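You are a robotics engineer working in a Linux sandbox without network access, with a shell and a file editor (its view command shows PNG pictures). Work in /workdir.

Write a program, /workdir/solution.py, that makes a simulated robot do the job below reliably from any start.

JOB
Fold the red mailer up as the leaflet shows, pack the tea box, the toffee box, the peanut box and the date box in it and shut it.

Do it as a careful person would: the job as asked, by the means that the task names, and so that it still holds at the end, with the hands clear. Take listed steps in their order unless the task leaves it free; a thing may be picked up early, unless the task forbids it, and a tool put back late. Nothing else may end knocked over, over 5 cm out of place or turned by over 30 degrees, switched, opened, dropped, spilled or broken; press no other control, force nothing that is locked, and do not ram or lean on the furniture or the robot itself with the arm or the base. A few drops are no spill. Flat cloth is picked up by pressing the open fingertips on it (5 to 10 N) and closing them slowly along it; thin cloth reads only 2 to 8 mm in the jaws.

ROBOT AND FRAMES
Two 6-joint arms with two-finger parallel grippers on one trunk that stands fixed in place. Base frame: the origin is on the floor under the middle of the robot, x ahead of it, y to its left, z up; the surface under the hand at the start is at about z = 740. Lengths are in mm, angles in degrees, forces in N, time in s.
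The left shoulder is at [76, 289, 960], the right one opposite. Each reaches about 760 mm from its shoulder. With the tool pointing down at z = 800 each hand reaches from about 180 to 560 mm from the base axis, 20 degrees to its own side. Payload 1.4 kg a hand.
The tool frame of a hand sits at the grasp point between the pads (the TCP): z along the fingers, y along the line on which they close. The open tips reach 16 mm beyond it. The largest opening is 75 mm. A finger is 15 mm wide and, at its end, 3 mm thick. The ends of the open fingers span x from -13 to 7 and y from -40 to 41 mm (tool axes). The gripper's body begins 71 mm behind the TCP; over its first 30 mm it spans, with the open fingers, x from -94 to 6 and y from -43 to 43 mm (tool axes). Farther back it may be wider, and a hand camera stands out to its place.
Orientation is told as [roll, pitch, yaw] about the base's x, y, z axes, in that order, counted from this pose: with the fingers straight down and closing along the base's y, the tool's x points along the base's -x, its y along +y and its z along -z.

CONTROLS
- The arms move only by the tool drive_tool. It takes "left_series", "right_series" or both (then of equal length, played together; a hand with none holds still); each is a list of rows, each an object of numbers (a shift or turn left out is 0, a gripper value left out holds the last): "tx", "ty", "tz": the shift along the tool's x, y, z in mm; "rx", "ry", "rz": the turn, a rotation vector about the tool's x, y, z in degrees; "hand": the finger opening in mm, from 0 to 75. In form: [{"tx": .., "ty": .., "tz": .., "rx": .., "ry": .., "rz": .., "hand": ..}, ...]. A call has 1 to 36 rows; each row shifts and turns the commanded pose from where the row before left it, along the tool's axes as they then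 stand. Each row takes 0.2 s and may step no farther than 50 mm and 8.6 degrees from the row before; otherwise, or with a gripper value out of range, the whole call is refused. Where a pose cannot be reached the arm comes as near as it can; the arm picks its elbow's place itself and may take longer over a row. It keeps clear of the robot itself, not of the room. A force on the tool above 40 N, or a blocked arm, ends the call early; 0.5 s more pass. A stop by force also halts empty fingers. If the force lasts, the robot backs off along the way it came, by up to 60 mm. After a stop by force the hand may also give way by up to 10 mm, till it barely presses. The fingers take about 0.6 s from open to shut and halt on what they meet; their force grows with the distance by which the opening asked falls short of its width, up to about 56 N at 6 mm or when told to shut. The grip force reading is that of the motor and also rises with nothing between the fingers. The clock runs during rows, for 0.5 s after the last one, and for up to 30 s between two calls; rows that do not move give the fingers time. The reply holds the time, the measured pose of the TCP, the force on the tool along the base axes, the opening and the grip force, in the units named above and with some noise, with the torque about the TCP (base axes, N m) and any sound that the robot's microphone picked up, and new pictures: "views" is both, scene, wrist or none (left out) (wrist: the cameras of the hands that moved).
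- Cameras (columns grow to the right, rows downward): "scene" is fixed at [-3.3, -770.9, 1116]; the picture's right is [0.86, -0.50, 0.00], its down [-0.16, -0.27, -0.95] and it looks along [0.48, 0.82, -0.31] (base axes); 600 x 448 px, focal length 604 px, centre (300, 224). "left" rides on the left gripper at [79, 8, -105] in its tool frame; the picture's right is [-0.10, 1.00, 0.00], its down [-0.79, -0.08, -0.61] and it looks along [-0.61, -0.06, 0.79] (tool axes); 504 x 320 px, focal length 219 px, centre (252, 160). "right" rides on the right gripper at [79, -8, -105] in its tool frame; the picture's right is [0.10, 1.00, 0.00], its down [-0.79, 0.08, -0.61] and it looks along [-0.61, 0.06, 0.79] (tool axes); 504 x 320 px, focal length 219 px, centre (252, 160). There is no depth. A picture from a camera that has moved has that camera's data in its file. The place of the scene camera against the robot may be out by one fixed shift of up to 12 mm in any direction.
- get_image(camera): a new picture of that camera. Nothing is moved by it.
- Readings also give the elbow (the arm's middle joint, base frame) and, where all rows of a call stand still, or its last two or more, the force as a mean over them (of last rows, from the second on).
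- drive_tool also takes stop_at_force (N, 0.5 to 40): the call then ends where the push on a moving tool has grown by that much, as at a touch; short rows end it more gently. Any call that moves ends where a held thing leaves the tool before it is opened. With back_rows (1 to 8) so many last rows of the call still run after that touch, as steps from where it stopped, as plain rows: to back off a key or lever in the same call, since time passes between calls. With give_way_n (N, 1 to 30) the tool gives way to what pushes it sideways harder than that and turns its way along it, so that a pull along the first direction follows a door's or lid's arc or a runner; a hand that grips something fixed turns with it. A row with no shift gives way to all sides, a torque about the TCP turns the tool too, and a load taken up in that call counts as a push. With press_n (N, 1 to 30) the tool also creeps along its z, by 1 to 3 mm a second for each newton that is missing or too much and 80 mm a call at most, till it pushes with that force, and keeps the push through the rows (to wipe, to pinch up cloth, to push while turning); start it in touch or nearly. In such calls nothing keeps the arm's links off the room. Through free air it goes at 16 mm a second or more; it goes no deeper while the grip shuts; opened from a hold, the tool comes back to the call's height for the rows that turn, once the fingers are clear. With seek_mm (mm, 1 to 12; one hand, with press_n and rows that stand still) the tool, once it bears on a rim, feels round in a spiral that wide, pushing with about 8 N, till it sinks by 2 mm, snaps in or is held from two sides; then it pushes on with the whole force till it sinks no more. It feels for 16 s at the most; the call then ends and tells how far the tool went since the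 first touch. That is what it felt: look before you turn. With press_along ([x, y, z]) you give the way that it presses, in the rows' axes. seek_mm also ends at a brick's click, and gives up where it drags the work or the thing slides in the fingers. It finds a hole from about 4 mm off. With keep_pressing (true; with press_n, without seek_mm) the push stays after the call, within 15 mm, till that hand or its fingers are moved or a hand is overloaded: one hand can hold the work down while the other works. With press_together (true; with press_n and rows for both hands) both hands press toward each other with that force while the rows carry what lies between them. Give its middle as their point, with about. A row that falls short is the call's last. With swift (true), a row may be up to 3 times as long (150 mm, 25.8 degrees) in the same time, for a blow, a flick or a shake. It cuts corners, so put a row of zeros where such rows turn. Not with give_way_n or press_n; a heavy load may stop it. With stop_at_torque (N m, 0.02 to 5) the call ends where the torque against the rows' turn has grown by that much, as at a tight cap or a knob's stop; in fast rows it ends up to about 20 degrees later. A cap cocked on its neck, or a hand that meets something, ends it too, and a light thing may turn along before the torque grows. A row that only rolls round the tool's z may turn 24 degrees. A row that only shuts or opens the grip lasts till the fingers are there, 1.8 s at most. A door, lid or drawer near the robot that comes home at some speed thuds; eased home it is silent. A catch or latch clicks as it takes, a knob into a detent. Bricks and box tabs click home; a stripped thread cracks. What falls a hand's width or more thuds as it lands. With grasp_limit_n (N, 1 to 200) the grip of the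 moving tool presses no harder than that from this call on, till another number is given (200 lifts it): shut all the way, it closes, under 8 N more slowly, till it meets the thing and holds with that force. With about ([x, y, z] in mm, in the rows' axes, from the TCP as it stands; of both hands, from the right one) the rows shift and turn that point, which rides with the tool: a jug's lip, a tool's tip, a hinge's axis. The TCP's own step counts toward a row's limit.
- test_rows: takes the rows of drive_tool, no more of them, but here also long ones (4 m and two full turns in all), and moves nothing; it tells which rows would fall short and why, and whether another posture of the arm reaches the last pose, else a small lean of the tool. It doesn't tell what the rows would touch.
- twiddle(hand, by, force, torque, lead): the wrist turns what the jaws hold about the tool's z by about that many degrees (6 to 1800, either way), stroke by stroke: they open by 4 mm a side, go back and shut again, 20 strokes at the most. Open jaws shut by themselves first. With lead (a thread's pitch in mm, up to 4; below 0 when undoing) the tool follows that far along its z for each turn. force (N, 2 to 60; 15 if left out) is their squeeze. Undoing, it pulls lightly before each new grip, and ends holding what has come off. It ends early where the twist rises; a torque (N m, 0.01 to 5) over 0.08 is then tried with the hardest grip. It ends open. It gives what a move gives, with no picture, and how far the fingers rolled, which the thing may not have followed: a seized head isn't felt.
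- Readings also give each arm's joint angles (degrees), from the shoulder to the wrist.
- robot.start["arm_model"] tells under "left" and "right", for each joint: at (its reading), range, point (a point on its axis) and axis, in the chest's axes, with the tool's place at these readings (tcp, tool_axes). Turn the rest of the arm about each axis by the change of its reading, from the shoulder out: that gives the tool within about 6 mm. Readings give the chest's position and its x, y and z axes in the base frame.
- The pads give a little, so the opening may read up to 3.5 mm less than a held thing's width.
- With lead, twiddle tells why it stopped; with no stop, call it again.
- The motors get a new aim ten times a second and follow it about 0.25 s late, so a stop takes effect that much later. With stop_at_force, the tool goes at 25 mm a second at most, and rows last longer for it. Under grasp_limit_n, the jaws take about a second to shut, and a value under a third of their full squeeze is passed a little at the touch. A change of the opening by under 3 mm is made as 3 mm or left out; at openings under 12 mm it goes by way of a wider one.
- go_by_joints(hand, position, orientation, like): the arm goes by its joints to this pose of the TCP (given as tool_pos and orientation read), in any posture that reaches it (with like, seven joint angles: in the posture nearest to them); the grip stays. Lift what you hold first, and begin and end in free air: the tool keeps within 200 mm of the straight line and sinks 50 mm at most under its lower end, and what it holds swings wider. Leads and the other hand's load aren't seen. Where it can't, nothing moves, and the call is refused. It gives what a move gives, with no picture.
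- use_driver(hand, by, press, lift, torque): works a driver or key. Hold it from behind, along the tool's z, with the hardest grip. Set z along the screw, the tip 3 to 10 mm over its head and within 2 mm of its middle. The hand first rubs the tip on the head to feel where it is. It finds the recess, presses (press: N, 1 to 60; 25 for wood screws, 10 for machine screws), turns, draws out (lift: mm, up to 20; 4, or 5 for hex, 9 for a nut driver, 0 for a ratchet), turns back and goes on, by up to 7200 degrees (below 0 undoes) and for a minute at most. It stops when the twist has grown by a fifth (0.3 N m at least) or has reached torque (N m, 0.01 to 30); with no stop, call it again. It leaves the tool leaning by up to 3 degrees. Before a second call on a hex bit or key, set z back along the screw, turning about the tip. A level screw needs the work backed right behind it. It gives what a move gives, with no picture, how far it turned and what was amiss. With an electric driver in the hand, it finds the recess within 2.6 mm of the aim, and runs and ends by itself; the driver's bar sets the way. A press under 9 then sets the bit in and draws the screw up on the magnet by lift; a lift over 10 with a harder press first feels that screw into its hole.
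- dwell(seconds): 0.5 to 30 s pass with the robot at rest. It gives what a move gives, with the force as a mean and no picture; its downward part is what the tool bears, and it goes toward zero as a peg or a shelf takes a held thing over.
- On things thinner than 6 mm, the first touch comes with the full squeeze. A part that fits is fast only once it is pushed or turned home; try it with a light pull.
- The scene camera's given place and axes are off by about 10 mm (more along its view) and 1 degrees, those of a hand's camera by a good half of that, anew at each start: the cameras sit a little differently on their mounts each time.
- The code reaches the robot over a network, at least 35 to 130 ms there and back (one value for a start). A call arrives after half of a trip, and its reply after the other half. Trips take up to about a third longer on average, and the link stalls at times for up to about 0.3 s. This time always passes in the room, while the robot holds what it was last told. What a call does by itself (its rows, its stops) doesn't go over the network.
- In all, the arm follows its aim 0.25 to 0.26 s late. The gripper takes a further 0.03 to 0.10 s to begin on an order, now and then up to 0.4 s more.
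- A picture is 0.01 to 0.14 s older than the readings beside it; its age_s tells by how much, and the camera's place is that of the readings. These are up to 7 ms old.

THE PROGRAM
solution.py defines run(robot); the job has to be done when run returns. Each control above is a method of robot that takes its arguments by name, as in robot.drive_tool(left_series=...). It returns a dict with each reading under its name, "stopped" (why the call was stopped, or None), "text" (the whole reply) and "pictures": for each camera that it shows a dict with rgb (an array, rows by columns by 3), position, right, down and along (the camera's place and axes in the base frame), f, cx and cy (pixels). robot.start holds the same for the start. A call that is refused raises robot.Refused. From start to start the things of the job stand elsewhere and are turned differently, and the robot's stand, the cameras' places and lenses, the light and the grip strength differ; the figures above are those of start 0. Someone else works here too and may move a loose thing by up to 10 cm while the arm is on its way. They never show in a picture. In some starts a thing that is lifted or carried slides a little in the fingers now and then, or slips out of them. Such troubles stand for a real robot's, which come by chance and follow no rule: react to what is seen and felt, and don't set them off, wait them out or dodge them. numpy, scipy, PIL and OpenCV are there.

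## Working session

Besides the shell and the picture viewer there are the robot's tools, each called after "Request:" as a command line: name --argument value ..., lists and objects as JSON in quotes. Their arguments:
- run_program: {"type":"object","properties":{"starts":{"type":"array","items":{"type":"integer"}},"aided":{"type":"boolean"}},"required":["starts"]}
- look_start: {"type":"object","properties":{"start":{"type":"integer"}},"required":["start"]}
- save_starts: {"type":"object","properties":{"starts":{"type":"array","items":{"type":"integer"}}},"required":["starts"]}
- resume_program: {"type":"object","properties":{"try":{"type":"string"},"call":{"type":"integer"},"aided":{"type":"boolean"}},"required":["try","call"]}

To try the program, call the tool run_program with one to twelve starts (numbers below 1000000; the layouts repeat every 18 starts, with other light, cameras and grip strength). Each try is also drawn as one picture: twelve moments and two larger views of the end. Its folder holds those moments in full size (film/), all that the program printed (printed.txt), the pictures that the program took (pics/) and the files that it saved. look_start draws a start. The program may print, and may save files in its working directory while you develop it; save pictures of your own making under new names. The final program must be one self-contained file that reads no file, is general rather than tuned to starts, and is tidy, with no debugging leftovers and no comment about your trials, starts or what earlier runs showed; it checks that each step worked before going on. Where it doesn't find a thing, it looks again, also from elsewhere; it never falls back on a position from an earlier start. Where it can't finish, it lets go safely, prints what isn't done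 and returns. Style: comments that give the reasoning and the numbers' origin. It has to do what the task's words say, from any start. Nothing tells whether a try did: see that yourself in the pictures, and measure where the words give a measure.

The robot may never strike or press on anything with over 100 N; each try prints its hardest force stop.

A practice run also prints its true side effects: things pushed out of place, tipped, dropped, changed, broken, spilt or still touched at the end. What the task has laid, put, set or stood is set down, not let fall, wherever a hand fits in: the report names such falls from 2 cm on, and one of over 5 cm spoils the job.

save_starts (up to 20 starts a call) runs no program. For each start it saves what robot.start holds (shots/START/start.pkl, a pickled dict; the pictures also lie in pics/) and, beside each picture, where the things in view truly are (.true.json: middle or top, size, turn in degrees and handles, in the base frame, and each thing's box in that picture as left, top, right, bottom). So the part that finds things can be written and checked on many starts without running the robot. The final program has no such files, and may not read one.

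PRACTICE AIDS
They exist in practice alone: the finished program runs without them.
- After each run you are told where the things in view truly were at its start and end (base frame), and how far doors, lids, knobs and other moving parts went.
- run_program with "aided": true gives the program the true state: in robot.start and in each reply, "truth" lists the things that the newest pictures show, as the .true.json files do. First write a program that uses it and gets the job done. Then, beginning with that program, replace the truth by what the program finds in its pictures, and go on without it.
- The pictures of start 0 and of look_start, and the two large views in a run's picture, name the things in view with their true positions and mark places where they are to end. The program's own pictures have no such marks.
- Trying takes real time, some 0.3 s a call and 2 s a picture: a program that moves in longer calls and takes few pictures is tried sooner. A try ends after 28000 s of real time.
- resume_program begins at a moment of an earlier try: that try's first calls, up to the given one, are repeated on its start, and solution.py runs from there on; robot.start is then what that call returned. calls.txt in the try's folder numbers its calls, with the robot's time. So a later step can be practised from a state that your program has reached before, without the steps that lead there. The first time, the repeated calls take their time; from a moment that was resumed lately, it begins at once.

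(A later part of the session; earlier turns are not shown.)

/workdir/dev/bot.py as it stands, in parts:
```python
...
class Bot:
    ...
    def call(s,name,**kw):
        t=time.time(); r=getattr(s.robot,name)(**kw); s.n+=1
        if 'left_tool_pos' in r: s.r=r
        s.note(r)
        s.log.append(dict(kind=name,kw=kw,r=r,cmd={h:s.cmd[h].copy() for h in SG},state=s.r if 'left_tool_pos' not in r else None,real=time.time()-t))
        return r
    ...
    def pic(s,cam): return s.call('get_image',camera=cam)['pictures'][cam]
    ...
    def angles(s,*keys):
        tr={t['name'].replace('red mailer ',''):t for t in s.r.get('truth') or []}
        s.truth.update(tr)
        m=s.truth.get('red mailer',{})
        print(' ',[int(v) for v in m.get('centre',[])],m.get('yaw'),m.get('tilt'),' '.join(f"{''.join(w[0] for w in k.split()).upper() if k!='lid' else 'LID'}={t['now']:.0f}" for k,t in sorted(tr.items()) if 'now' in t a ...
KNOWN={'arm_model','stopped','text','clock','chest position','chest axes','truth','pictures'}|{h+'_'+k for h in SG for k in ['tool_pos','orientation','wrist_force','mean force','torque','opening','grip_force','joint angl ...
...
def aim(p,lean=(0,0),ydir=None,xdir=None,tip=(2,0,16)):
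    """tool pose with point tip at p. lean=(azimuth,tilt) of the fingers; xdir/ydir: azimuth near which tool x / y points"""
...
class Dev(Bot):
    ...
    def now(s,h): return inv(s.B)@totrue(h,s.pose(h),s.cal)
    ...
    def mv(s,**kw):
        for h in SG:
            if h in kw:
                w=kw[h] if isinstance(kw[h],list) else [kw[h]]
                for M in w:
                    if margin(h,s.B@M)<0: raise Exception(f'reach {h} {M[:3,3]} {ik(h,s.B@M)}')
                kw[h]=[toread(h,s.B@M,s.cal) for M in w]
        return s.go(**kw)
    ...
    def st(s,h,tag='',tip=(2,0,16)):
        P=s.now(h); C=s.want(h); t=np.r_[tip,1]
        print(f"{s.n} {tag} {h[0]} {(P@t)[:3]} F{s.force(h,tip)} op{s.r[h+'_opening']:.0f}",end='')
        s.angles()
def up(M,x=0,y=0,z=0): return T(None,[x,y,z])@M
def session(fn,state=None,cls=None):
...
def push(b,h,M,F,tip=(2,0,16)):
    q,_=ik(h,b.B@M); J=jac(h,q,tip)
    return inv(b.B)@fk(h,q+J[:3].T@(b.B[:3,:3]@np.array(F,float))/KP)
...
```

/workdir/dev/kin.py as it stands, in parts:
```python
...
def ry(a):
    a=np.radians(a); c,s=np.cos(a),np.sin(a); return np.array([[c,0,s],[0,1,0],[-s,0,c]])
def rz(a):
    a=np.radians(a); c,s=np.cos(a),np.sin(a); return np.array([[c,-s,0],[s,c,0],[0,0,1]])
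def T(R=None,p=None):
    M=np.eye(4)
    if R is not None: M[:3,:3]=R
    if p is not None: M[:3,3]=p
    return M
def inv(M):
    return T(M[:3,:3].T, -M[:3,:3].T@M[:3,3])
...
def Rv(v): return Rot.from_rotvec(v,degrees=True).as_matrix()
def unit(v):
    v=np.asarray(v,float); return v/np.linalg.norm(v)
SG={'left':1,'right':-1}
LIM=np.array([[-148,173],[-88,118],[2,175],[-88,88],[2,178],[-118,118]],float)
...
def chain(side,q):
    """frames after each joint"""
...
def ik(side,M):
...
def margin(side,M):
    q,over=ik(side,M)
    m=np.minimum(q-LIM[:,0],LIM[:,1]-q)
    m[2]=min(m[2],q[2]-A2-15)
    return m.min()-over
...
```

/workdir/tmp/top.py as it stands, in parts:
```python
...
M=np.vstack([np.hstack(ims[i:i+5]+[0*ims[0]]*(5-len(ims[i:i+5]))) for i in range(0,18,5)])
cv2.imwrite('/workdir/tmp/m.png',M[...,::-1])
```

```bash
cd /workdir && ./o; ./p 3
```

```text
2  l [ -2.  -56.9   2. ] F[ -0.4  -0.4 -13.5] op0  [432, 25, 741] -90.0 0 
3 touch r [  18.8 -227.7   -2.8] F[-0.   0.4 -2.8] op75  [432, 25, 741] -90.0 0 
4 slide r [  17.8 -218.4   -2.3] F[ 0.2  3.8 -2.8] op75  [432, 25, 741] -90.0 0 
5 pre r [  17.7 -217.5   -2.2] F[ 0.3  5.7 -1.7] op75  [432, 25, 741] -90.0 0 
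6 0 r [  17.4 -217.3   -1.2] F[ 0.3  5.7 -0.5] op75  [432, 25, 741] -90.0 0 
7 0 r [  17.6 -217.4    0.2] F[ 0.4  5.8 -0.1] op75  [432, 25, 741] -90.0 0 
8 2 r [  17.7 -217.4    1.1] F[0.3 5.6 1.4] op75  [432, 25, 741] -90.0 0 ROW=1
9 5 r [  17.9 -217.     7.7] F[0.3 5.5 1.3] op75  [432, 25, 741] -90.0 0 RIW=2 ROW=2 RWT=2
10 10 r [  17.7 -215.6   17.2] F[0.2 5.4 1.9] op75  [432, 25, 741] -90.0 0 RIW=6 ROW=3 RWT=6
11 20 r [  18.1 -208.2   38.8] F[0.2 5.3 0.3] op75  [432, 25, 741] -90.0 0 RIW=13 ROW=6 RWT=13
12 30 r [  18.  -192.5   58. ] F[0.2 3.9 0.2] op75  [432, 25, 741] -90.0 0 RIW=15 ROW=7 RWT=32
13 45 r [  21.8 -159.5   81.1] F[-0.2  0.6  0.7] op75  [432, 25, 741] -90.0 0 RIW=-2 RWT=11
16 off r [  19.  -199.3  101.8] F[ 0.1 -0.4  1.8] op75  [432, 25, 741] -90.0 0 RIW=-2 RWT=11
17 free r [  19.  -199.2  101.6] F[ 0.1 -0.4  1.6] op75  [432, 25, 741] -90.0 0 RIW=-2 RWT=11
```

```bash
cd /workdir && cat > solution.py <<'E'
import sys; sys.path.insert(0,'/workdir/dev')
from bot import *
def f(b):
        tip=(2,0,16)
        def at(y,z,tilt=45): return aim([0,y,z],(90,tilt),xdir=180,tip=tip)
        b.mv(right=[at(-235,90),at(-235,20)],hand={'right':0})
        def P(a,r,Ft=0,c=157.):
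            tilt=np.interp(a,[0,90,180],[50,45,10])
            a=np.radians(a); e=np.array([0,-np.cos(a),np.sin(a)]); t=np.array([0,np.sin(a),np.cos(a)])
            p=np.array([0,-c,3])+r*e-3*t
            return push(b,'right',at(p[1],p[2],tilt),Ft*t,tip)
        b.mv(right=[P(0,75,-2),P(0,45,-2)],mm=8); b.st('right','under',tip)
        a0=10
        for a in (30,50,70,90,120,150,175):
            b.mv(right=[P(x,45,2) for x in np.linspace(a0,a,6)],mm=12); b.st('right',a,tip)
            a0=max(5,a-70)
            b.mv(right=[P(x,45,0) for x in np.linspace(a,a0,6)],mm=15); b.st('right','back',tip)
        b.pic('scene'); b.pic('right')
        b.call('dwell',seconds=10); b.st('right','free',tip)
        b.call('dwell',seconds=20); b.st('right','free',tip)
run=session(f,'/workdir/runs/016_start17/state.pkl')
E
./dry 016; tail -2 runs/016_start17/calls.txt | cut -c1-200
```

```text
dry time 63.60000000000001
17 24.4 s dwell
18 24.4 s get_image
```

Request:
resume_program --try "016_start17" --call 18 --aided true

```text
start 17: the program ran to its end; ended at 89 s after 20 calls; force stops 0; side effects: favour is still touched; favour right inner is still touched; picture: runs/017_start17/film.png
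truly, at the start (base frame, mm): red mailer middle [432.0, 25.0, 741.0], turned -90.0 degrees; tea box middle [442.0, 459.0, 749.0], turned -10.0 degrees; red mailer inside top [436.0, 25.0, 743.0], turned -90.0 degrees; toffee box middle [561.0, 333.0, 749.0], turned 17.0 degrees; peanut box middle [483.0, -364.0, 749.0], turned -113.0 degrees; date box middle [665.0, -302.0, 749.0], turned 169.0 degrees; red mailer left front ear middle [352.0, 137.0, 741.0], turned to -0.0 degrees (shut 90.0, open 0.0); red mailer front wall middle [351.0, 25.0, 741.0], turned to 0.0 degrees (shut 90.0, open 0.0); red mailer left outer wall middle [433.0, 149.0, 741.0], turned to -0.0 degrees (shut 90.0, open 0.0); red mailer left wall top middle [433.0, 182.0, 741.0], turned to -0.0 degrees (shut 90.0, open 0.0); red mailer left inner wall middle [433.0, 215.0, 741.0], turned to -0.0 degrees (shut 90.0, open 0.0); red mailer left back ear middle [513.0, 137.0, 741.0], turned to 0.0 degrees (shut 90.0, open 0.0); red mailer right front ear middle [351.0, -88.0, 741.0], turned to -0.0 degrees (shut 90.0, open 0.0); red mailer back wall middle [514.0, 24.0, 741.0], turned to -0.0 degrees (shut 90.0, open 0.0); red mailer right outer wall middle [432.0, -99.0, 741.0], turned to -0.0 degrees (shut 90.0, open 0.0); red mailer left lid wing middle [595.0, 128.0, 741.0], turned to 0.0 degrees (shut 90.0, open 0.0)
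truly, at the end (base frame, mm): red mailer middle [432.0, 26.0, 741.0], turned -90.0 degrees; tea box middle [442.0, 459.0, 749.0], turned -10.0 degrees; red mailer inside top [436.0, 26.0, 743.0], turned -90.0 degrees; toffee box middle [561.0, 333.0, 749.0], turned 17.0 degrees; peanut box middle [483.0, -364.0, 749.0], turned -113.0 degrees; date box middle [665.0, -302.0, 749.0], turned 169.0 degrees; red mailer right inner wall middle [432.0, -131.0, 812.0], turned to 2.6 degrees (shut 90.0, open 0.0); red mailer right wall top middle [432.0, -118.0, 781.0], turned to 28.1 degrees (shut 90.0, open 0.0); red mailer right outer wall middle [432.0, -92.0, 760.0], turned to 37.0 degrees (shut 90.0, open 0.0); red mailer front wall middle [351.0, 26.0, 742.0], turned to 0.0 degrees (shut 90.0, open 0.0); red mailer back wall middle [515.0, 25.0, 741.0], turned to 0.0 degrees (shut 90.0, open 0.0); red mailer right front ear middle [351.0, -87.0, 742.0], turned to 0.0 degrees (shut 90.0, open 0.0); red mailer right back ear middle [513.0, -87.0, 742.0], turned to 0.0 degrees (shut 90.0, open 0.0); red mailer lid middle [595.0, 25.0, 741.0], turned to -0.0 degrees (shut 90.0, open 0.0); red mailer right lid wing middle [595.0, -79.0, 741.0], turned to 0.0 degrees (shut 90.0, open 0.0); red mailer left outer wall middle [433.0, 150.0, 741.0], turned to -0.0 degrees (shut 90.0, open 0.0)
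truly, parts that move: red mailer left front ear turns from 90 (shut) to 0 (open) degrees: -0 at the start, -0 to -0 on the way, -0 at the end; red mailer front wall turns from 90 (shut) to 0 (open) degrees: 0 at the start, 0 to 0 on the way, 0 at the end; red mailer left outer wall turns from 90 (shut) to 0 (open) degrees: -0 at the start, -0 to -0 on the way, -0 at the end; red mailer left wall top turns from 90 (shut) to 0 (open) degrees: -0 at the start, -0 to -0 on the way, -0 at the end; red mailer left inner wall turns from 90 (shut) to 0 (open) degrees: -0 at the start, -0 to -0 on the way, -0 at the end; red mailer left back ear turns from 90 (shut) to 0 (open) degrees: 0 at the start, 0 to 0 on the way, 0 at the end; red mailer right front ear turns from 90 (shut) to 0 (open) degrees: -0 at the start, -0 to -0 on the way, 0 at the end; red mailer back wall turns from 90 (shut) to 0 (open) degrees: -0 at the start, -0 to -0 on the way, 0 at the end
```

```bash
cd /workdir && ./o; ./p 3
```

```text
2 under r [   3.1 -216.4   -3. ] F[ 0.4  5.5 -3.9] op0  [432, 25, 741] -90.0 0 RWT=11
3 30 r [   2.  -194.7   28.2] F[-0.4  0.8  0.1] op0  [432, 25, 741] -90.0 0 RIW=6 ROW=8 RWT=24
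4 back r [  -1.  -203.3    4.4] F[0.4 0.4 0.2] op0  [432, 25, 741] -90.0 0 RIW=4 ROW=3 RWT=18
5 50 r [   0.9 -184.8   38.7] F[-0.3  1.   0. ] op0  [432, 25, 741] -90.0 0 RIW=8 ROW=13 RWT=28
6 back r [  -0.8 -203.6    4.5] F[0.4 0.4 0.6] op0  [432, 25, 741] -90.0 0 RIW=4 ROW=3 RWT=18
7 70 r [   0.5 -174.3   44.3] F[-0.2  1.8  0.1] op0  [432, 25, 741] -90.0 0 RIW=9 ROW=18 RWT=30
8 back r [  -1.1 -202.8    4.2] F[0.4 0.1 0.5] op0  [432, 25, 741] -90.0 0 RIW=2 ROW=6 RWT=16
9 90 r [  -0.1 -161.3   45.5] F[ 0.1  2.6 -0.2] op0  [432, 25, 741] -90.0 0 RIW=6 ROW=29 RWT=25
10 back r [  -0.3 -200.2   16. ] F[ 0.2 -0.2  0.5] op0  [432, 25, 741] -90.0 0 RIW=2 ROW=12 RWT=15
11 120 r [  -0.  -145.2   40. ] F[ 0.1  4.1 -2.2] op0  [432, 25, 741] -90.0 0 RIW=7 ROW=37 RWT=30
12 back r [   0.5 -188.8   34.5] F[-0.1 -0.3  1. ] op0  [432, 25, 741] -90.0 0 RIW=3 ROW=21 RWT=17
13 150 r [  -1.4 -126.2   31.7] F[ 0.4  3.1 -4.1] op0  [432, 26, 741] -90.0 0 RIW=8 ROW=54 RWT=27
14 back r [   1.9 -168.4   47.8] F[-0.1  0.   0.7] op0  [432, 26, 741] -90.0 0 RIW=3 ROW=33 RWT=17
15 175 r [  -1.7 -139.7   21.8] F[ 0.4  6.2 -8.7] op0  [432, 26, 741] -90.0 0 RIW=11 ROW=40 RWT=51
16 back r [  -0.3 -149.2   43.3] F[-0.1 -0.2  1. ] op0  [432, 26, 741] -90.0 0 RIW=3 ROW=37 RWT=28
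19 free r [  -0.4 -149.3   43.1] F[-0.1 -0.3  1.2] op0  [432, 26, 741] -90.0 0 RIW=3 ROW=37 RWT=28
20 free r [  -0.4 -149.3   43.1] F[-0.1 -0.3  1.2] op0  [432, 26, 741] -90.0 0 RIW=3 ROW=37 RWT=28
```

```bash
cd /workdir && cat > solution.py <<'E'
import sys; sys.path.insert(0,'/workdir/dev')
from bot import *
def f(b):
        tip=(2,0,16)
        def at(y,z,tilt=45): return aim([0,y,z],(90,tilt),xdir=180,tip=tip)
        H=aim([0,40,3],(-80,40),ydir=10)
        b.mv(left=[up(b.now('left'),z=20),up(H,z=20),H,push(b,'left',H,[0,0,-16])],right=at(-165,15),mm=20)
        def P(a,r,Ft=0,c=93.25):
            tilt=np.interp(a,[0,90,180],[55,50,15])
            a=np.radians(a); e=np.array([0,-np.cos(a),np.sin(a)]); t=np.array([0,np.sin(a),np.cos(a)])
            p=np.array([0,-c,1.5])+r*e-3*t
            return push(b,'right',at(p[1],p[2],tilt),Ft*t,tip)
        a0=20
        for a in (60,80,100,120,140,160):
            b.mv(right=[P(x,48,2) for x in np.linspace(a0,a,6)],mm=12); b.st('right',a,tip)
            a0=max(5,a-70)
            b.mv(right=[P(x,48,0) for x in np.linspace(a,a0,6)],mm=15); b.st('right','back',tip)
        b.pic('scene'); b.pic('right')
        b.call('dwell',seconds=20); b.st('right','free',tip)
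run=session(f,'/workdir/runs/017_start17/state.pkl')
E
./dry 017; tail -1 runs/017_start17/calls.txt | cut -c1-200
```

```text
dry time 51.00000000000001
38 88.8 s dwell
```

Request:
resume_program --try "017_start17" --call 36 --aided true

```text
start 17: the program ran to its end; ended at 109 s after 16 calls; force stops 0; side effects: favour is still touched; favour right side is still touched; picture: runs/018_start17/film.png
truly, at the start (base frame, mm): red mailer middle [432.0, 25.0, 741.0], turned -90.0 degrees; tea box middle [442.0, 459.0, 749.0], turned -10.0 degrees; red mailer inside top [436.0, 25.0, 743.0], turned -90.0 degrees; toffee box middle [561.0, 333.0, 749.0], turned 17.0 degrees; peanut box middle [483.0, -364.0, 749.0], turned -113.0 degrees; date box middle [665.0, -302.0, 749.0], turned 169.0 degrees; red mailer left front ear middle [352.0, 137.0, 741.0], turned to -0.0 degrees (shut 90.0, open 0.0); red mailer front wall middle [351.0, 25.0, 741.0], turned to 0.0 degrees (shut 90.0, open 0.0); red mailer left outer wall middle [433.0, 149.0, 741.0], turned to -0.0 degrees (shut 90.0, open 0.0); red mailer left wall top middle [433.0, 182.0, 741.0], turned to -0.0 degrees (shut 90.0, open 0.0); red mailer left inner wall middle [433.0, 215.0, 741.0], turned to -0.0 degrees (shut 90.0, open 0.0); red mailer left back ear middle [513.0, 137.0, 741.0], turned to 0.0 degrees (shut 90.0, open 0.0); red mailer right front ear middle [351.0, -88.0, 741.0], turned to -0.0 degrees (shut 90.0, open 0.0); red mailer back wall middle [514.0, 24.0, 741.0], turned to -0.0 degrees (shut 90.0, open 0.0); red mailer right outer wall middle [432.0, -99.0, 741.0], turned to -0.0 degrees (shut 90.0, open 0.0); red mailer left lid wing middle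 [595.0, 128.0, 741.0], turned to 0.0 degrees (shut 90.0, open 0.0)
truly, at the end (base frame, mm): red mailer middle [431.0, 27.0, 741.0], turned -91.0 degrees; tea box middle [442.0, 459.0, 749.0], turned -10.0 degrees; red mailer inside top [435.0, 27.0, 743.0], turned -91.0 degrees; toffee box middle [561.0, 333.0, 749.0], turned 17.0 degrees; peanut box middle [483.0, -364.0, 749.0], turned -113.0 degrees; date box middle [665.0, -302.0, 749.0], turned 169.0 degrees; red mailer right wall top middle [430.0, -68.0, 806.0], turned to 22.8 degrees (shut 90.0, open 0.0); red mailer right outer wall middle [430.0, -68.0, 772.0], turned to 87.1 degrees (shut 90.0, open 0.0); red mailer right inner wall middle [430.0, -56.0, 837.0], turned to 1.3 degrees (shut 90.0, open 0.0); red mailer left outer wall middle [432.0, 151.0, 742.0], turned to 0.0 degrees (shut 90.0, open 0.0); red mailer front wall middle [349.0, 28.0, 741.0], turned to 0.0 degrees (shut 90.0, open 0.0); red mailer back wall middle [513.0, 26.0, 742.0], turned to 0.0 degrees (shut 90.0, open 0.0); red mailer right back ear middle [510.0, -86.0, 742.0], turned to 0.0 degrees (shut 90.0, open 0.0); red mailer right front ear middle [349.0, -84.0, 742.0], turned to 0.0 degrees (shut 90.0, open 0.0); red mailer left front ear middle [351.0, 141.0, 742.0], turned to 0.0 degrees (shut 90.0, open 0.0); red mailer left back ear middle [512.0, 139.0, 742.0], turned to 0.0 degrees (shut 90.0, open 0.0)
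truly, parts that move: red mailer left front ear turns from 90 (shut) to 0 (open) degrees: -0 at the start, -0 to -0 on the way, 0 at the end; red mailer front wall turns from 90 (shut) to 0 (open) degrees: 0 at the start, 0 to 0 on the way, 0 at the end; red mailer left outer wall turns from 90 (shut) to 0 (open) degrees: -0 at the start, -0 to -0 on the way, 0 at the end; red mailer left wall top turns from 90 (shut) to 0 (open) degrees: -0 at the start, -0 to -0 on the way, -0 at the end; red mailer left inner wall turns from 90 (shut) to 0 (open) degrees: -0 at the start, -0 to -0 on the way, -0 at the end; red mailer left back ear turns from 90 (shut) to 0 (open) degrees: 0 at the start, 0 to 0 on the way, 0 at the end; red mailer right front ear turns from 90 (shut) to 0 (open) degrees: -0 at the start, -0 to -0 on the way, 0 at the end; red mailer back wall turns from 90 (shut) to 0 (open) degrees: -0 at the start, -0 to -0 on the way, 0 at the end
```

```bash
cd /workdir && ./o; ./p 2
```

```text
2 60 r [   0.3 -119.3   41.6] F[-0.1  1.9  0.3] op0  [431, 27, 741] -91.0 0 RIW=1 ROW=59 RWT=23
3 back r [  -3.5 -142.4    5.4] F[ 1.   0.9 -0.2] op0  [431, 27, 741] -91.0 0 RIW=2 ROW=23 RWT=27
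4 80 r [  -1.  -104.2   46.3] F[0.  1.6 0.6] op0  [431, 27, 741] -91.0 0 RIW=1 ROW=77 RWT=23
5 back r [  -1.1 -141.3    7.6] F[ 0.2 -0.2  0.7] op0  [431, 27, 741] -91.0 0 RIW=1 ROW=35 RWT=23
6 100 r [ -3.2 -87.7  44.4] F[0.2 1.4 0.1] op0  [431, 27, 741] -91.0 0 RIW=1 ROW=96 RWT=23
7 back r [  -1.3 -136.6   22.9] F[ 0.2 -0.1  0.6] op0  [431, 27, 741] -91.0 0 RIW=1 ROW=45 RWT=23
8 120 r [ -0.4 -71.6  44.1] F[ 0.1  1.6 -0.7] op0  [431, 27, 741] -91.0 0 RIW=1 ROW=114 RWT=23
9 back r [   1.4 -126.2   37.3] F[-0.1 -0.1  0.2] op0  [431, 27, 741] -91.0 0 RIW=1 ROW=55 RWT=23
10 140 r [ -2.4 -60.4  33.3] F[ 0.2  1.2 -0.6] op0  [431, 27, 741] -91.0 0 RIW=1 ROW=132 RWT=23
11 back r [   1.1 -111.9   46.9] F[-0.3 -0.7  0.9] op0  [431, 27, 741] -91.0 0 RIW=1 ROW=72 RWT=23
12 160 r [ -2.  -53.7  29. ] F[ 0.6  2.8 -4.7] op0  [431, 27, 741] -91.0 0 RIW=1 ROW=141 RWT=23
13 back r [  0.1 -97.5  47.5] F[-0.2 -0.   0.6] op0  [431, 27, 741] -91.0 0 RIW=1 ROW=87 RWT=23
16 free r [ -0.5 -97.   47.6] F[-0.1 -0.2  0.6] op0  [431, 27, 741] -91.0 0 RIW=1 ROW=87 RWT=23
```

```bash
cd /workdir && cat > solution.py <<'E'
import sys; sys.path.insert(0,'/workdir/dev')
from bot import *
def f(b):
        tip=(2,0,16)
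        def at(y,z,tilt=45): return aim([0,y,z],(90,tilt),xdir=180,tip=tip)
        def P(a,r,Ft=0,c=93.25-2):
            tilt=np.interp(a,[0,90,180],[55,50,15])
            a=np.radians(a); e=np.array([0,-np.cos(a),np.sin(a)]); t=np.array([0,np.sin(a),np.cos(a)])
            p=np.array([0,-c,1.5])+r*e-3*t
            return push(b,'right',at(p[1],p[2],tilt),Ft*t,tip)
        arc=lambda a0,a1,F=0:[P(x,48,F) for x in np.linspace(a0,a1,6)]
        b.mv(right=arc(90,45),mm=15); b.st('right','back',tip)
        b.call('dwell',seconds=10); b.st('right','free',tip)
        for a,t,F in ((140,0,2),(140,15,2),(150,0,8),(150,10,12)):
            b.mv(right=arc(45,a,2)+[P(a,48,F)],mm=15); b.st('right',a,tip)
            if t: b.call('dwell',seconds=t); b.st('right','held',tip)
            b.mv(right=arc(a,45),mm=15); b.st('right','back',tip)
        b.call('dwell',seconds=20); b.st('right','free',tip)
run=session(f,'/workdir/runs/018_start17/state.pkl')
E
sed -i "s/={t\['now'\]:.0f}/={t['now']:.1f}/" dev/bot.py; ./dry 018; tail -1 runs/018_start17/calls.txt | cut -c1-200
```

```text
dry time 80.6
52 109.0 s dwell
```

Request:
resume_program --try "018_start17" --call 51 --aided true

```text
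start 17: the program ran to its end; ended at 171 s after 13 calls; force stops 0; side effects: favour is still touched; picture: runs/019_start17/film.png
truly, at the start (base frame, mm): red mailer middle [432.0, 25.0, 741.0], turned -90.0 degrees; tea box middle [442.0, 459.0, 749.0], turned -10.0 degrees; red mailer inside top [436.0, 25.0, 743.0], turned -90.0 degrees; toffee box middle [561.0, 333.0, 749.0], turned 17.0 degrees; peanut box middle [483.0, -364.0, 749.0], turned -113.0 degrees; date box middle [665.0, -302.0, 749.0], turned 169.0 degrees; red mailer left front ear middle [352.0, 137.0, 741.0], turned to -0.0 degrees (shut 90.0, open 0.0); red mailer front wall middle [351.0, 25.0, 741.0], turned to 0.0 degrees (shut 90.0, open 0.0); red mailer left outer wall middle [433.0, 149.0, 741.0], turned to -0.0 degrees (shut 90.0, open 0.0); red mailer left wall top middle [433.0, 182.0, 741.0], turned to -0.0 degrees (shut 90.0, open 0.0); red mailer left inner wall middle [433.0, 215.0, 741.0], turned to -0.0 degrees (shut 90.0, open 0.0); red mailer left back ear middle [513.0, 137.0, 741.0], turned to 0.0 degrees (shut 90.0, open 0.0); red mailer right front ear middle [351.0, -88.0, 741.0], turned to -0.0 degrees (shut 90.0, open 0.0); red mailer back wall middle [514.0, 24.0, 741.0], turned to -0.0 degrees (shut 90.0, open 0.0); red mailer right outer wall middle [432.0, -99.0, 741.0], turned to -0.0 degrees (shut 90.0, open 0.0); red mailer left lid wing middle [595.0, 128.0, 741.0], turned to 0.0 degrees (shut 90.0, open 0.0)
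truly, at the end (base frame, mm): red mailer middle [431.0, 27.0, 741.0], turned -91.0 degrees; tea box middle [442.0, 459.0, 749.0], turned -10.0 degrees; red mailer inside top [435.0, 27.0, 743.0], turned -91.0 degrees; toffee box middle [561.0, 333.0, 749.0], turned 17.0 degrees; peanut box middle [483.0, -364.0, 749.0], turned -113.0 degrees; date box middle [665.0, -302.0, 749.0], turned 169.0 degrees; red mailer right wall top middle [430.0, -71.0, 806.0], turned to 22.8 degrees (shut 90.0, open 0.0); red mailer right outer wall middle [430.0, -69.0, 772.0], turned to 84.4 degrees (shut 90.0, open 0.0); red mailer right inner wall middle [430.0, -60.0, 837.0], turned to 1.3 degrees (shut 90.0, open 0.0); red mailer left outer wall middle [432.0, 151.0, 741.0], turned to 0.0 degrees (shut 90.0, open 0.0); red mailer right back ear middle [510.0, -86.0, 742.0], turned to 0.0 degrees (shut 90.0, open 0.0); red mailer front wall middle [349.0, 28.0, 741.0], turned to 0.0 degrees (shut 90.0, open 0.0); red mailer back wall middle [513.0, 26.0, 741.0], turned to 0.0 degrees (shut 90.0, open 0.0); red mailer right front ear middle [349.0, -84.0, 742.0], turned to 0.0 degrees (shut 90.0, open 0.0); red mailer left front ear middle [351.0, 141.0, 742.0], turned to 0.0 degrees (shut 90.0, open 0.0); red mailer left back ear middle [513.0, 139.0, 742.0], turned to 0.0 degrees (shut 90.0, open 0.0)
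truly, parts that move: red mailer left front ear turns from 90 (shut) to 0 (open) degrees: -0 at the start, -0 to -0 on the way, 0 at the end; red mailer front wall turns from 90 (shut) to 0 (open) degrees: 0 at the start, 0 to 0 on the way, 0 at the end; red mailer left outer wall turns from 90 (shut) to 0 (open) degrees: -0 at the start, -0 to -0 on the way, 0 at the end; red mailer left wall top turns from 90 (shut) to 0 (open) degrees: -0 at the start, -0 to -0 on the way, -0 at the end; red mailer left inner wall turns from 90 (shut) to 0 (open) degrees: -0 at the start, -0 to -0 on the way, -0 at the end; red mailer left back ear turns from 90 (shut) to 0 (open) degrees: 0 at the start, 0 to 0 on the way, 0 at the end; red mailer right front ear turns from 90 (shut) to 0 (open) degrees: -0 at the start, -0 to -0 on the way, 0 at the end; red mailer back wall turns from 90 (shut) to 0 (open) degrees: -0 at the start, -0 to -0 on the way, 0 at the end
```

```bash
cd /workdir && ./o
```

```text
1 back r [   0.8 -127.    35. ] F[ 0.  -0.3  0.6] op0  [431, 27, 741] -91.0 0 RIW=1.3 ROW=73.0 RWT=22.8
2 free r [   0.8 -126.9   35.1] F[ 0.  -0.3  0.6] op0  [431, 27, 741] -91.0 0 RIW=1.3 ROW=73.0 RWT=22.8
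3 140 r [ -1.5 -56.   34.2] F[ 0.2  1.  -1. ] op0  [431, 27, 741] -91.0 0 RIW=1.3 ROW=135.3 RWT=22.8
4 back r [   0.2 -127.9   33.2] F[0.  0.1 0.3] op0  [431, 27, 741] -91.0 0 RIW=1.3 ROW=74.5 RWT=22.8
5 140 r [ -2.  -56.4  34.3] F[ 0.3  1.1 -1.2] op0  [431, 27, 741] -91.0 0 RIW=1.3 ROW=134.8 RWT=22.8
6 held r [ -2.  -56.4  34.4] F[ 0.3  1.2 -1.2] op0  [431, 27, 741] -91.0 0 RIW=1.3 ROW=134.8 RWT=22.8
7 back r [   0.  -127.1   33.2] F[ 0.1 -0.3  0.6] op0  [431, 27, 741] -91.0 0 RIW=1.3 ROW=77.5 RWT=22.8
8 150 r [ -2.9 -52.9  28.6] F[ 0.4  4.5 -6.7] op0  [431, 27, 741] -91.0 0 RIW=1.3 ROW=141.0 RWT=22.8
9 back r [   1.5 -127.2   34.8] F[-0.1 -0.2  0.5] op0  [431, 27, 741] -91.0 0 RIW=1.3 ROW=79.8 RWT=22.8
10 150 r [ -4.1 -52.1  27.6] F[ 0.4  6.3 -9.5] op0  [431, 27, 741] -91.0 0 RIW=1.3 ROW=141.5 RWT=22.8
11 held r [ -4.2 -52.   27.8] F[ 0.4  6.3 -9.4] op0  [431, 27, 741] -91.0 0 RIW=1.3 ROW=141.5 RWT=22.8
12 back r [   0.4 -127.8   33.7] F[-0.1 -0.3  0.8] op0  [431, 27, 741] -91.0 0 RIW=1.3 ROW=84.4 RWT=22.8
13 free r [   0.4 -127.5   34. ] F[-0.1 -0.4  0.9] op0  [431, 27, 741] -91.0 0 RIW=1.3 ROW=84.4 RWT=22.8
```

```bash
cd /workdir && python3 - <<'E'
s=open('solution.py').read()
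s=s.replace("""        b.mv(right=arc(90,45),mm=15); b.st('right','back',tip)
        b.call('dwell',seconds=10); b.st('right','free',tip)
""","").replace("((140,0,2),(140,15,2),(150,0,8),(150,10,12))","((150,0,5),(150,0,5),(150,30,5),(150,30,5),(150,0,5),(150,0,5),(150,10,25))").replace('018_','019_').replace("        b.call('dwell',seconds=20); b.st('right','free',tip)\n","")
open('solution.py','w').write(s)
E
./dry 019; tail -1 runs/019_start17/calls.txt | cut -c1-200; python3 -c "
import pickle
print([(e['kind'],e['r'].get('clock'),round(e.get('real',0),1)) for e in pickle.load(open('runs/019_start17/log.pkl','rb'))])"
```

```text
dry time 111.99999999999999
64 170.9 s dwell
[('start', 88.4, 0), ('drive_tool', 90.2, 3.2), ('dwell', 100.7, 14.5), ('drive_tool', 103.7, 5.5), ('drive_tool', 106.5, 4.8), ('drive_tool', 109.4, 5.3), ('dwell', 125.0, 23.0), ('drive_tool', 127.7, 5.0), ('drive_tool', 130.7, 5.0), ('drive_tool', 133.7, 5.1), ('drive_tool', 136.8, 6.2), ('dwell', 147.4, 21.0), ('drive_tool', 150.3, 6.2), ('dwell', 170.9, 29.0)]
```

Request:
resume_program --try "019_start17" --call 63 --aided true

```text
start 17: the program ran to its end; ended at 264 s after 17 calls; force stops 0; side effects: favour is still touched; picture: runs/020_start17/film.png
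truly, at the start (base frame, mm): red mailer middle [432.0, 25.0, 741.0], turned -90.0 degrees; tea box middle [442.0, 459.0, 749.0], turned -10.0 degrees; red mailer inside top [436.0, 25.0, 743.0], turned -90.0 degrees; toffee box middle [561.0, 333.0, 749.0], turned 17.0 degrees; peanut box middle [483.0, -364.0, 749.0], turned -113.0 degrees; date box middle [665.0, -302.0, 749.0], turned 169.0 degrees; red mailer left front ear middle [352.0, 137.0, 741.0], turned to -0.0 degrees (shut 90.0, open 0.0); red mailer front wall middle [351.0, 25.0, 741.0], turned to 0.0 degrees (shut 90.0, open 0.0); red mailer left outer wall middle [433.0, 149.0, 741.0], turned to -0.0 degrees (shut 90.0, open 0.0); red mailer left wall top middle [433.0, 182.0, 741.0], turned to -0.0 degrees (shut 90.0, open 0.0); red mailer left inner wall middle [433.0, 215.0, 741.0], turned to -0.0 degrees (shut 90.0, open 0.0); red mailer left back ear middle [513.0, 137.0, 741.0], turned to 0.0 degrees (shut 90.0, open 0.0); red mailer right front ear middle [351.0, -88.0, 741.0], turned to -0.0 degrees (shut 90.0, open 0.0); red mailer back wall middle [514.0, 24.0, 741.0], turned to -0.0 degrees (shut 90.0, open 0.0); red mailer right outer wall middle [432.0, -99.0, 741.0], turned to -0.0 degrees (shut 90.0, open 0.0); red mailer left lid wing middle [595.0, 128.0, 741.0], turned to 0.0 degrees (shut 90.0, open 0.0)
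truly, at the end (base frame, mm): red mailer middle [431.0, 28.0, 741.0], turned -91.0 degrees; tea box middle [442.0, 459.0, 749.0], turned -10.0 degrees; red mailer inside top [435.0, 28.0, 743.0], turned -91.0 degrees; toffee box middle [561.0, 333.0, 749.0], turned 17.0 degrees; peanut box middle [483.0, -364.0, 749.0], turned -113.0 degrees; date box middle [665.0, -302.0, 749.0], turned 169.0 degrees; red mailer right wall top middle [430.0, -70.0, 806.0], turned to 22.8 degrees (shut 90.0, open 0.0); red mailer right outer wall middle [430.0, -68.0, 772.0], turned to 85.2 degrees (shut 90.0, open 0.0); red mailer right inner wall middle [430.0, -59.0, 837.0], turned to 1.2 degrees (shut 90.0, open 0.0); red mailer left outer wall middle [432.0, 152.0, 741.0], turned to 0.0 degrees (shut 90.0, open 0.0); red mailer right back ear middle [510.0, -86.0, 742.0], turned to 0.0 degrees (shut 90.0, open 0.0); red mailer front wall middle [349.0, 28.0, 741.0], turned to 0.0 degrees (shut 90.0, open 0.0); red mailer back wall middle [513.0, 27.0, 741.0], turned to -0.0 degrees (shut 90.0, open 0.0); red mailer right front ear middle [349.0, -84.0, 742.0], turned to 0.0 degrees (shut 90.0, open 0.0); red mailer left front ear middle [351.0, 141.0, 742.0], turned to 0.0 degrees (shut 90.0, open 0.0); red mailer left back ear middle [513.0, 139.0, 742.0], turned to 0.0 degrees (shut 90.0, open 0.0)
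truly, parts that move: red mailer left front ear turns from 90 (shut) to 0 (open) degrees: -0 at the start, -0 to -0 on the way, 0 at the end; red mailer front wall turns from 90 (shut) to 0 (open) degrees: 0 at the start, 0 to 0 on the way, 0 at the end; red mailer left outer wall turns from 90 (shut) to 0 (open) degrees: -0 at the start, -0 to -0 on the way, 0 at the end; red mailer left wall top turns from 90 (shut) to 0 (open) degrees: -0 at the start, -0 to -0 on the way, -0 at the end; red mailer left inner wall turns from 90 (shut) to 0 (open) degrees: -0 at the start, -0 to -0 on the way, -0 at the end; red mailer left back ear turns from 90 (shut) to 0 (open) degrees: 0 at the start, 0 to 0 on the way, 0 at the end; red mailer right front ear turns from 90 (shut) to 0 (open) degrees: -0 at the start, -0 to -0 on the way, 0 at the end; red mailer back wall turns from 90 (shut) to 0 (open) degrees: -0 at the start, -0 to -0 on the way, -0 at the end
```

```bash
cd /workdir && ./o
```

```text
1 150 r [ -2.  -51.9  30. ] F[ 0.3  3.  -4.7] op0  [431, 27, 741] -91.0 0 RIW=1.3 ROW=140.4 RWT=22.8
2 back r [   0.1 -127.1   34.3] F[ 0.  -0.4  0.8] op0  [431, 27, 741] -91.0 0 RIW=1.3 ROW=84.4 RWT=22.8
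3 150 r [ -3.4 -51.8  30.3] F[ 0.5  2.9 -4.6] op0  [431, 27, 741] -91.0 0 RIW=1.3 ROW=140.3 RWT=22.8
4 back r [   0.3 -126.6   34.3] F[-0.2 -0.8  0.9] op0  [431, 27, 741] -91.0 0 RIW=1.3 ROW=84.4 RWT=22.8
5 150 r [ -2.8 -51.6  30.5] F[ 0.4  2.8 -4.4] op0  [431, 27, 741] -91.0 0 RIW=1.3 ROW=140.3 RWT=22.8
6 held r [ -2.7 -51.5  30.8] F[ 0.4  2.7 -4.2] op0  [431, 27, 741] -91.0 0 RIW=1.3 ROW=140.2 RWT=22.8
7 back r [   1.  -126.2   34.6] F[-0.2 -0.8  0.7] op0  [431, 27, 741] -91.0 0 RIW=1.3 ROW=84.4 RWT=22.8
8 150 r [ -3.4 -52.6  29.6] F[ 0.5  3.2 -4.7] op0  [431, 27, 741] -91.0 0 RIW=1.3 ROW=140.3 RWT=22.8
9 held r [ -3.3 -52.5  29.9] F[ 0.5  3.3 -4.8] op0  [431, 27, 741] -91.0 0 RIW=1.2 ROW=140.3 RWT=22.8
10 back r [   0.4 -126.4   34.9] F[-0.1 -0.8  1.1] op0  [431, 27, 741] -91.0 0 RIW=1.2 ROW=84.4 RWT=22.8
11 150 r [ -3.3 -52.1  30.4] F[ 0.4  2.8 -4. ] op0  [431, 27, 741] -91.0 0 RIW=1.2 ROW=140.2 RWT=22.8
12 back r [  -1.3 -126.3   33.7] F[ 0.  -0.9  0.9] op0  [431, 27, 741] -91.0 0 RIW=1.2 ROW=84.4 RWT=22.8
13 150 r [ -3.2 -51.7  30.4] F[ 0.4  2.8 -4. ] op0  [431, 27, 741] -91.0 0 RIW=1.2 ROW=140.3 RWT=22.8
14 back r [   0.4 -126.4   34.7] F[-0.1 -0.8  1. ] op0  [431, 27, 741] -91.0 0 RIW=1.2 ROW=84.4 RWT=22.8
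15 150 r [ -4.6 -49.   26.2] F[  0.2  11.8 -18.2] op0  [431, 27, 741] -91.0 0 RIW=1.2 ROW=142.5 RWT=22.8
16 held r [ -4.7 -49.1  26.1] F[  0.2  11.8 -18.4] op0  [431, 28, 741] -91.0 0 RIW=1.2 ROW=142.4 RWT=22.8
17 back r [   0.7 -126.3   34.9] F[-0.2 -0.8  0.9] op0  [431, 28, 741] -91.0 0 RIW=1.2 ROW=85.2 RWT=22.8
```

```bash
cd /workdir && cat > dev/geo.py <<'E'
"""offline model: mailer panels (frame: x toward lid, y left, z=0 table), hands, arms; distances and drawing"""
import numpy as np, cv2
from kin import *
from scipy.spatial import ConvexHull
def _p(uv,s): return np.array([(v,s*u) for u,v in uv],float)
def _sym(uv): return np.vstack([_p(uv,1),_p(uv,-1)[::-1]])
PAN={'base':(None,None,None,_sym([(93,-51.5),(93,51.5)])),
 'FW':('base',(-51.5,0),(0,1),_sym([(90,-111.8),(90,-51.5)])),
 'BW':('base',(51.5,0),(0,-1),_sym([(90,51.5),(90,112.4)])),
 'LID':('BW',(112.4,0),(0,-1),_sym([(82,112.4),(82,212)])),
 'TF':('LID',(212,0),(0,-1),_sym([(76,212),(76,248),(73,257),(67,263.5),(58,266.6)]))}
for n,s in (('L',1),('R',-1)):
    ear=[(90,55),(131,55),(135,59),(135,95),(110,109.7),(90,110.3)]
    PAN[n+'FE']=('FW',(0,90*s),(s,0),_p([(u,-v) for u,v in ear],s))
    PAN[n+'BE']=('BW',(0,90*s),(s,0),_p(ear,s))
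    PAN[n+'OW']=('base',(0,93.25*s),(s,0),_p([(93.25,-53),(154.4,-53),(154.4,53),(93.25,53)],s))
    PAN[n+'WT']=(n+'OW',(0,154.4*s),(s,0),_p([(154.4,-49.3),(161.1,-49),(161.1,49),(154.4,49.3)],s))
    PAN[n+'IW']=(n+'WT',(0,161.1*s),(s,0),_p([(161.1,-49),(218,-46),(218,46),(161.1,49)],s))
    PAN[n+'LW']=('LID',(0,82*s),(s,0),_p([(82,113),(93,117),(102,122.5),(112,131.5),(122,143.5),(132,157),(132,186.5),(82,204)],s))
def frames(A):
    F={'base':np.eye(4)}
    for k,(par,piv,ax,_) in PAN.items():
        if par:
            c=np.r_[piv,1.5]; R=Rv(np.r_[ax,0.]*A.get(k,0)); F[k]=F[par]@T(R,c-R@c)
    return F
def xf(M,P): return np.asarray(P)@M[:3,:3].T+M[:3,3]
def boxpts(x,y,z): return np.array([(a,b,c) for a in x for b in y for c in z],float)
def cyl(a,b,r,n=10):
    a=np.array(a,float);b=np.array(b,float); d=unit(b-a); u=unit(np.cross(d,[.3,.5,.8])); v=np.cross(d,u)
    t=np.arange(n)*2*np.pi/n; c=r*(np.cos(t)[:,None]*u+np.sin(t)[:,None]*v); return np.vstack([a+c,b+c])
LEV=[(16,-3,2.5),(-10,-23,8),(-30,-43,14.5),(-42,-63,19),(-50,-92,21),(-62,-92,21)]
def handparts(h,w):
    P={}
    for s in (1,-1):
        for i,(a,b) in enumerate(zip(LEV,LEV[1:])):
            P[f'f{"+" if s>0 else "-"}{i}']=np.array([(x,s*(w/2+t),z) for z,x0,th in (a,b) for x in (7,x0) for t in (0,th)],float)
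    P['body']=boxpts((-94,7),(-43,43),(-62,-100))
    P['wrist']=cyl((-44,0,-100),(-44,0,-166),31)
    P['cam']=boxpts((74,106),(8*SG[h]-15,8*SG[h]+15),(-103,-135))
    P['stalk']=boxpts((-10,80),(-12,12),(-112,-135))
    return P
def armparts(h,M):
    q,_=ik(h,M); F=chain(h,q)
    return {'j5':xf(F[4],cyl((0,0,-30),(0,0,40),32)),'j5m':xf(F[3],cyl((-60,0,74),(60,0,74),33)),'j4':xf(F[3],cyl((0,-40,0),(0,40,0),34)),
      'fore':xf(F[2],cyl((-55,0,20),(-60,0,245),33)),'upper':xf(F[1],cyl((0,0,0),(0,0,264),40))}
def solids(h,M,w,B,arm=True):
    S={k:xf(M,p) for k,p in handparts(h,w).items()}
    if arm: S.update({k:xf(inv(B),p) for k,p in armparts(h,B@M).items()})
    return S
def panels(A):
    F=frames(A); return {k:xf(F[k],np.vstack([np.c_[PAN[k][3],np.full(len(PAN[k][3]),z)] for z in (0,3)])) for k in PAN}
def dist(P,Q):
    """distance of two convex point sets (Frank-Wolfe GJK), negative = depth"""
    D=(P[:,None]-Q[None]).reshape(-1,3); H=ConvexHull(D); e=H.equations[:,3].max()
    return e   # lower bound when apart, exact depth when overlapping
def near(S1,S2,lim=8,skip=()):
    out={}
    for a,P in S1.items():
        for b,Q in S2.items():
            if b in skip or (P.min(0)-Q.max(0)).max()>lim or (Q.min(0)-P.max(0)).max()>lim: continue
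            d=dist(P,Q)
            if d<lim: out[a,b]=d
    return out
def world(B):
    return {'plat':xf(inv(B),boxpts((-200,150),(-400,400),(600,893))),'post':xf(inv(B),boxpts((-60,60),(-60,60),(893,1500)))}
def check(B,A,hands,lim=5,arms=25):
    S={h:solids(h,M,w,B) for h,(M,w) in hands.items()}; Pn=panels(A); msg=[]
    for h in S:
        m=margin(h,B@hands[h][0])
        if m<4: msg.append(f'{h[0]}:LIM{ik(h,B@hands[h][0])[0].round()}')
        best={}
        for (a,b),d in {**near(S[h],Pn,lim),**near(S[h],world(B),20)}.items():
            if d<best.get(b,(99,))[0]: best[b]=(d,a)
        msg+=[f'{h[0]}.{a}-{b}:{d:.0f}' for b,(d,a) in best.items()]
        z=min((P[:,2].min(),k) for k,P in S[h].items() if k[-1]!='0')
        if z[0]<lim: msg.append(f'{h[0]}.{z[1]}-table:{z[0]:.0f}')
    if len(S)==2:
        n=near(S['left'],S['right'],arms)
        if n: k=min(n,key=n.get); msg.append(f'ARMS {k[0]}-{k[1]}:{n[k]:.0f}')
    return ' '.join(msg)
def draw(B,A,hands,views=((200,25),(270,5),(180,89)),size=330,scale=0.6,centre=(0,0,90),title=''):
    sol=[(P,(200,50,50)) for P in panels(A).values()]
    for h,(M,w) in hands.items(): sol+=[(P,(90,140,230) if h=='left' else (90,200,110)) for P in solids(h,M,w,B).values()]
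    ims=[]
    for az,el in views:
        d=rz(az)@ry(-el)@[1.,0,0]; r=rz(az+90)@[1.,0,0]; u=np.cross(d,r)
        im=np.full((size,size,3),255,'u1'); Z=np.full((size,size),-1e9,'f4'); yy,xx=np.mgrid[:size,:size]
        for P,col in sol:
            Q=(P-centre)@np.array([r*scale,-u*scale,d*scale]).T+[size/2,size/2,0]; H=ConvexHull(Q)
            for sx,eq in zip(H.simplices,H.equations):
                if eq[2]<0.02: continue
                m=np.zeros((size,size),'u1'); cv2.fillConvexPoly(m,(Q[sx,:2]*16).astype('i4'),1,shift=4); i=np.nonzero(m)
                z=np.minimum(-(eq[0]*i[1]+eq[1]*i[0]+eq[3])/eq[2],Q[sx,2].max()); k=z>Z[i]; j=(i[0][k],i[1][k]); Z[j]=z[k]
                im[j]=np.array(col)*(0.55+0.45*abs(eq[:3]@unit([.4,-.5,.77])))
        ims.append(im)
    im=np.hstack(ims); cv2.putText(im,title,(4,14),0,.45,(0,0,0)); return im
def sheet(ims,cols=2,path='/workdir/tmp/m.png'):
    ims=list(ims)+[0*ims[0]+255]*(-len(ims)%cols)
    cv2.imwrite(path,np.vstack([np.hstack(ims[i:i+cols]) for i in range(0,len(ims),cols)])[...,::-1])
E
cat > tmp/g1.py <<'E'
import sys; sys.path.insert(0,'/workdir/dev')
from bot import *; from geo import *
B=T(None,[420,0,740])
ims=[]
def show(t,A,**H):
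    print(t,check(B,A,H)); ims.append(draw(B,A,H,title=t))
show('front lift',{},left=(aim([-10,10,3],(-75,40),ydir=15),0),right=(aim([-112,-30,0],(0,15),xdir=-90,tip=(2,15,16)),30))
show('front 140',{'FW':140},left=(aim([25,10,3],(-75,40),ydir=15),0),right=(aim([-15,-30,33],(30,25),xdir=-90,tip=(2,15,16)),30))
show('back 140',{'BW':140},left=(aim([-35,10,3],(-30,50),xdir=60),0),right=(aim([12,-40,36],(120,30),xdir=210),0))
show('ear',{'BW':84,'FW':84,'RFE':140,'RBE':84},left=(aim([-5,10,3],(-75,30),ydir=15),0),right=(aim([-25,-66,25],(90,20),xdir=180),0))
sheet(ims)
E
python3 tmp/g1.py
```

```text
front lift l.f+0-base:-3 r.f+0-FW:0 ARMS body-body:6
front 140 l.f+0-base:-3 l.f-2-FW:3 r.f+0-FW:-2 ARMS body-f-3:-28
back 140 l.f-0-base:-2 l.f-0-FW:3 l.body-LID:4 l.body-TF:3 l.j4-plat:10 r.f-0-BW:-4 r.f+0-LID:1
ear l.f+0-base:-2 r.f+0-RFE:-0 r.body-LID:-10 r.body-RLW:-12 r.j5m-TF:4 ARMS f-3-body:9
```

View /workdir/tmp/m.png

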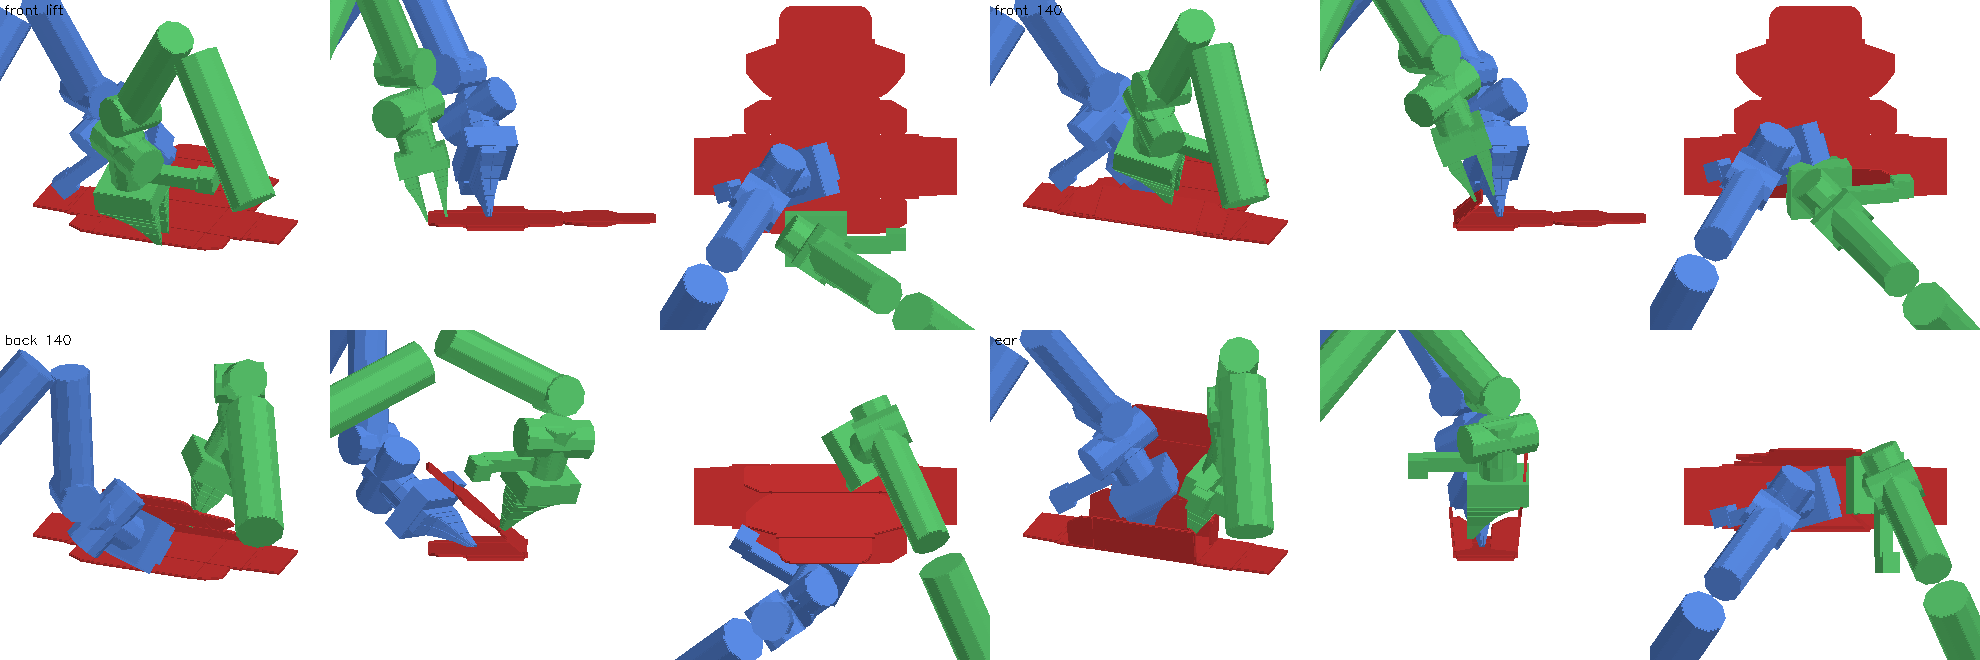

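```bash
cd /workdir && cat > tmp/g2.py <<'E'
import sys; sys.path.insert(0,'/workdir/dev')
from bot import *
# max lean by azimuth of the fingers for the right hand; and reachable tool-x azimuths
for p in ([370,-30,745],[420,-90,780],[420,-200,745],[590,-100,745],[470,-60,860]):
    print(p)
    s=''
    for az in range(-180,180,30):
        ok=[t for t in range(0,91,5) if max(margin('right',aim(p,(az,t),xdir=x)) for x in range(0,360,20))>4]
        s+=f' {az}:{min(ok) if ok else "-"}-{max(ok) if ok else "-"}'
    print(s)
    print('  xdir ok (lean 20 toward 30):',[x for x in range(-180,180,15) if margin('right',aim(p,(30,20),xdir=x))>4])
E
python3 tmp/g2.py
```

```text
[370, -30, 745]
 -180:0-30 -150:0-25 -120:0-25 -90:0-30 -60:0-55 -30:0-85 0:0-80 30:0-65 60:0-70 90:0-85 120:0-80 150:0-45
  xdir ok (lean 20 toward 30): [-180, -165, -150, -135, -120, -105, -90, -75, -60, -45, -30, 105, 120, 135, 150, 165]
[420, -90, 780]
 -180:0-20 -150:0-20 -120:0-20 -90:0-35 -60:0-65 -30:0-85 0:0-75 30:0-65 60:0-75 90:0-85 120:0-65 150:0-35
  xdir ok (lean 20 toward 30): [-180, -165, -150, -135, -120, -105, -90, -75, -60, -45, -30, 90, 105, 120, 135, 150, 165]
[420, -200, 745]
 -180:0-30 -150:0-30 -120:0-35 -90:0-55 -60:0-80 -30:0-80 0:0-65 30:0-65 60:0-80 90:0-80 120:0-60 150:0-35
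  xdir ok (lean 20 toward 30): [-180, -165, -150, -135, -120, -105, -90, -75, -60, -45, 75, 90, 105, 120, 135, 150, 165]
[590, -100, 745]
 -180:--- -150:--- -120:--- -90:--- -60:--- -30:10-90 0:10-85 30:10-80 60:10-90 90:20-75 120:--- 150:---
  xdir ok (lean 20 toward 30): [-180, -165, -150, -135, -120, -105, -90, -75, -60, -45, 90, 105, 120, 135, 150, 165]
[470, -60, 860]
 -180:0-5 -150:0-5 -120:0-5 -90:0-10 -60:0-50 -30:0-90 0:0-85 30:0-80 60:0-85 90:0-90 120:0-50 150:0-10
  xdir ok (lean 20 toward 30): [-180, -165, -150, -135, -120, -105, -90, -75, -60, -45, -30, 90, 105, 120, 135, 150, 165]
```

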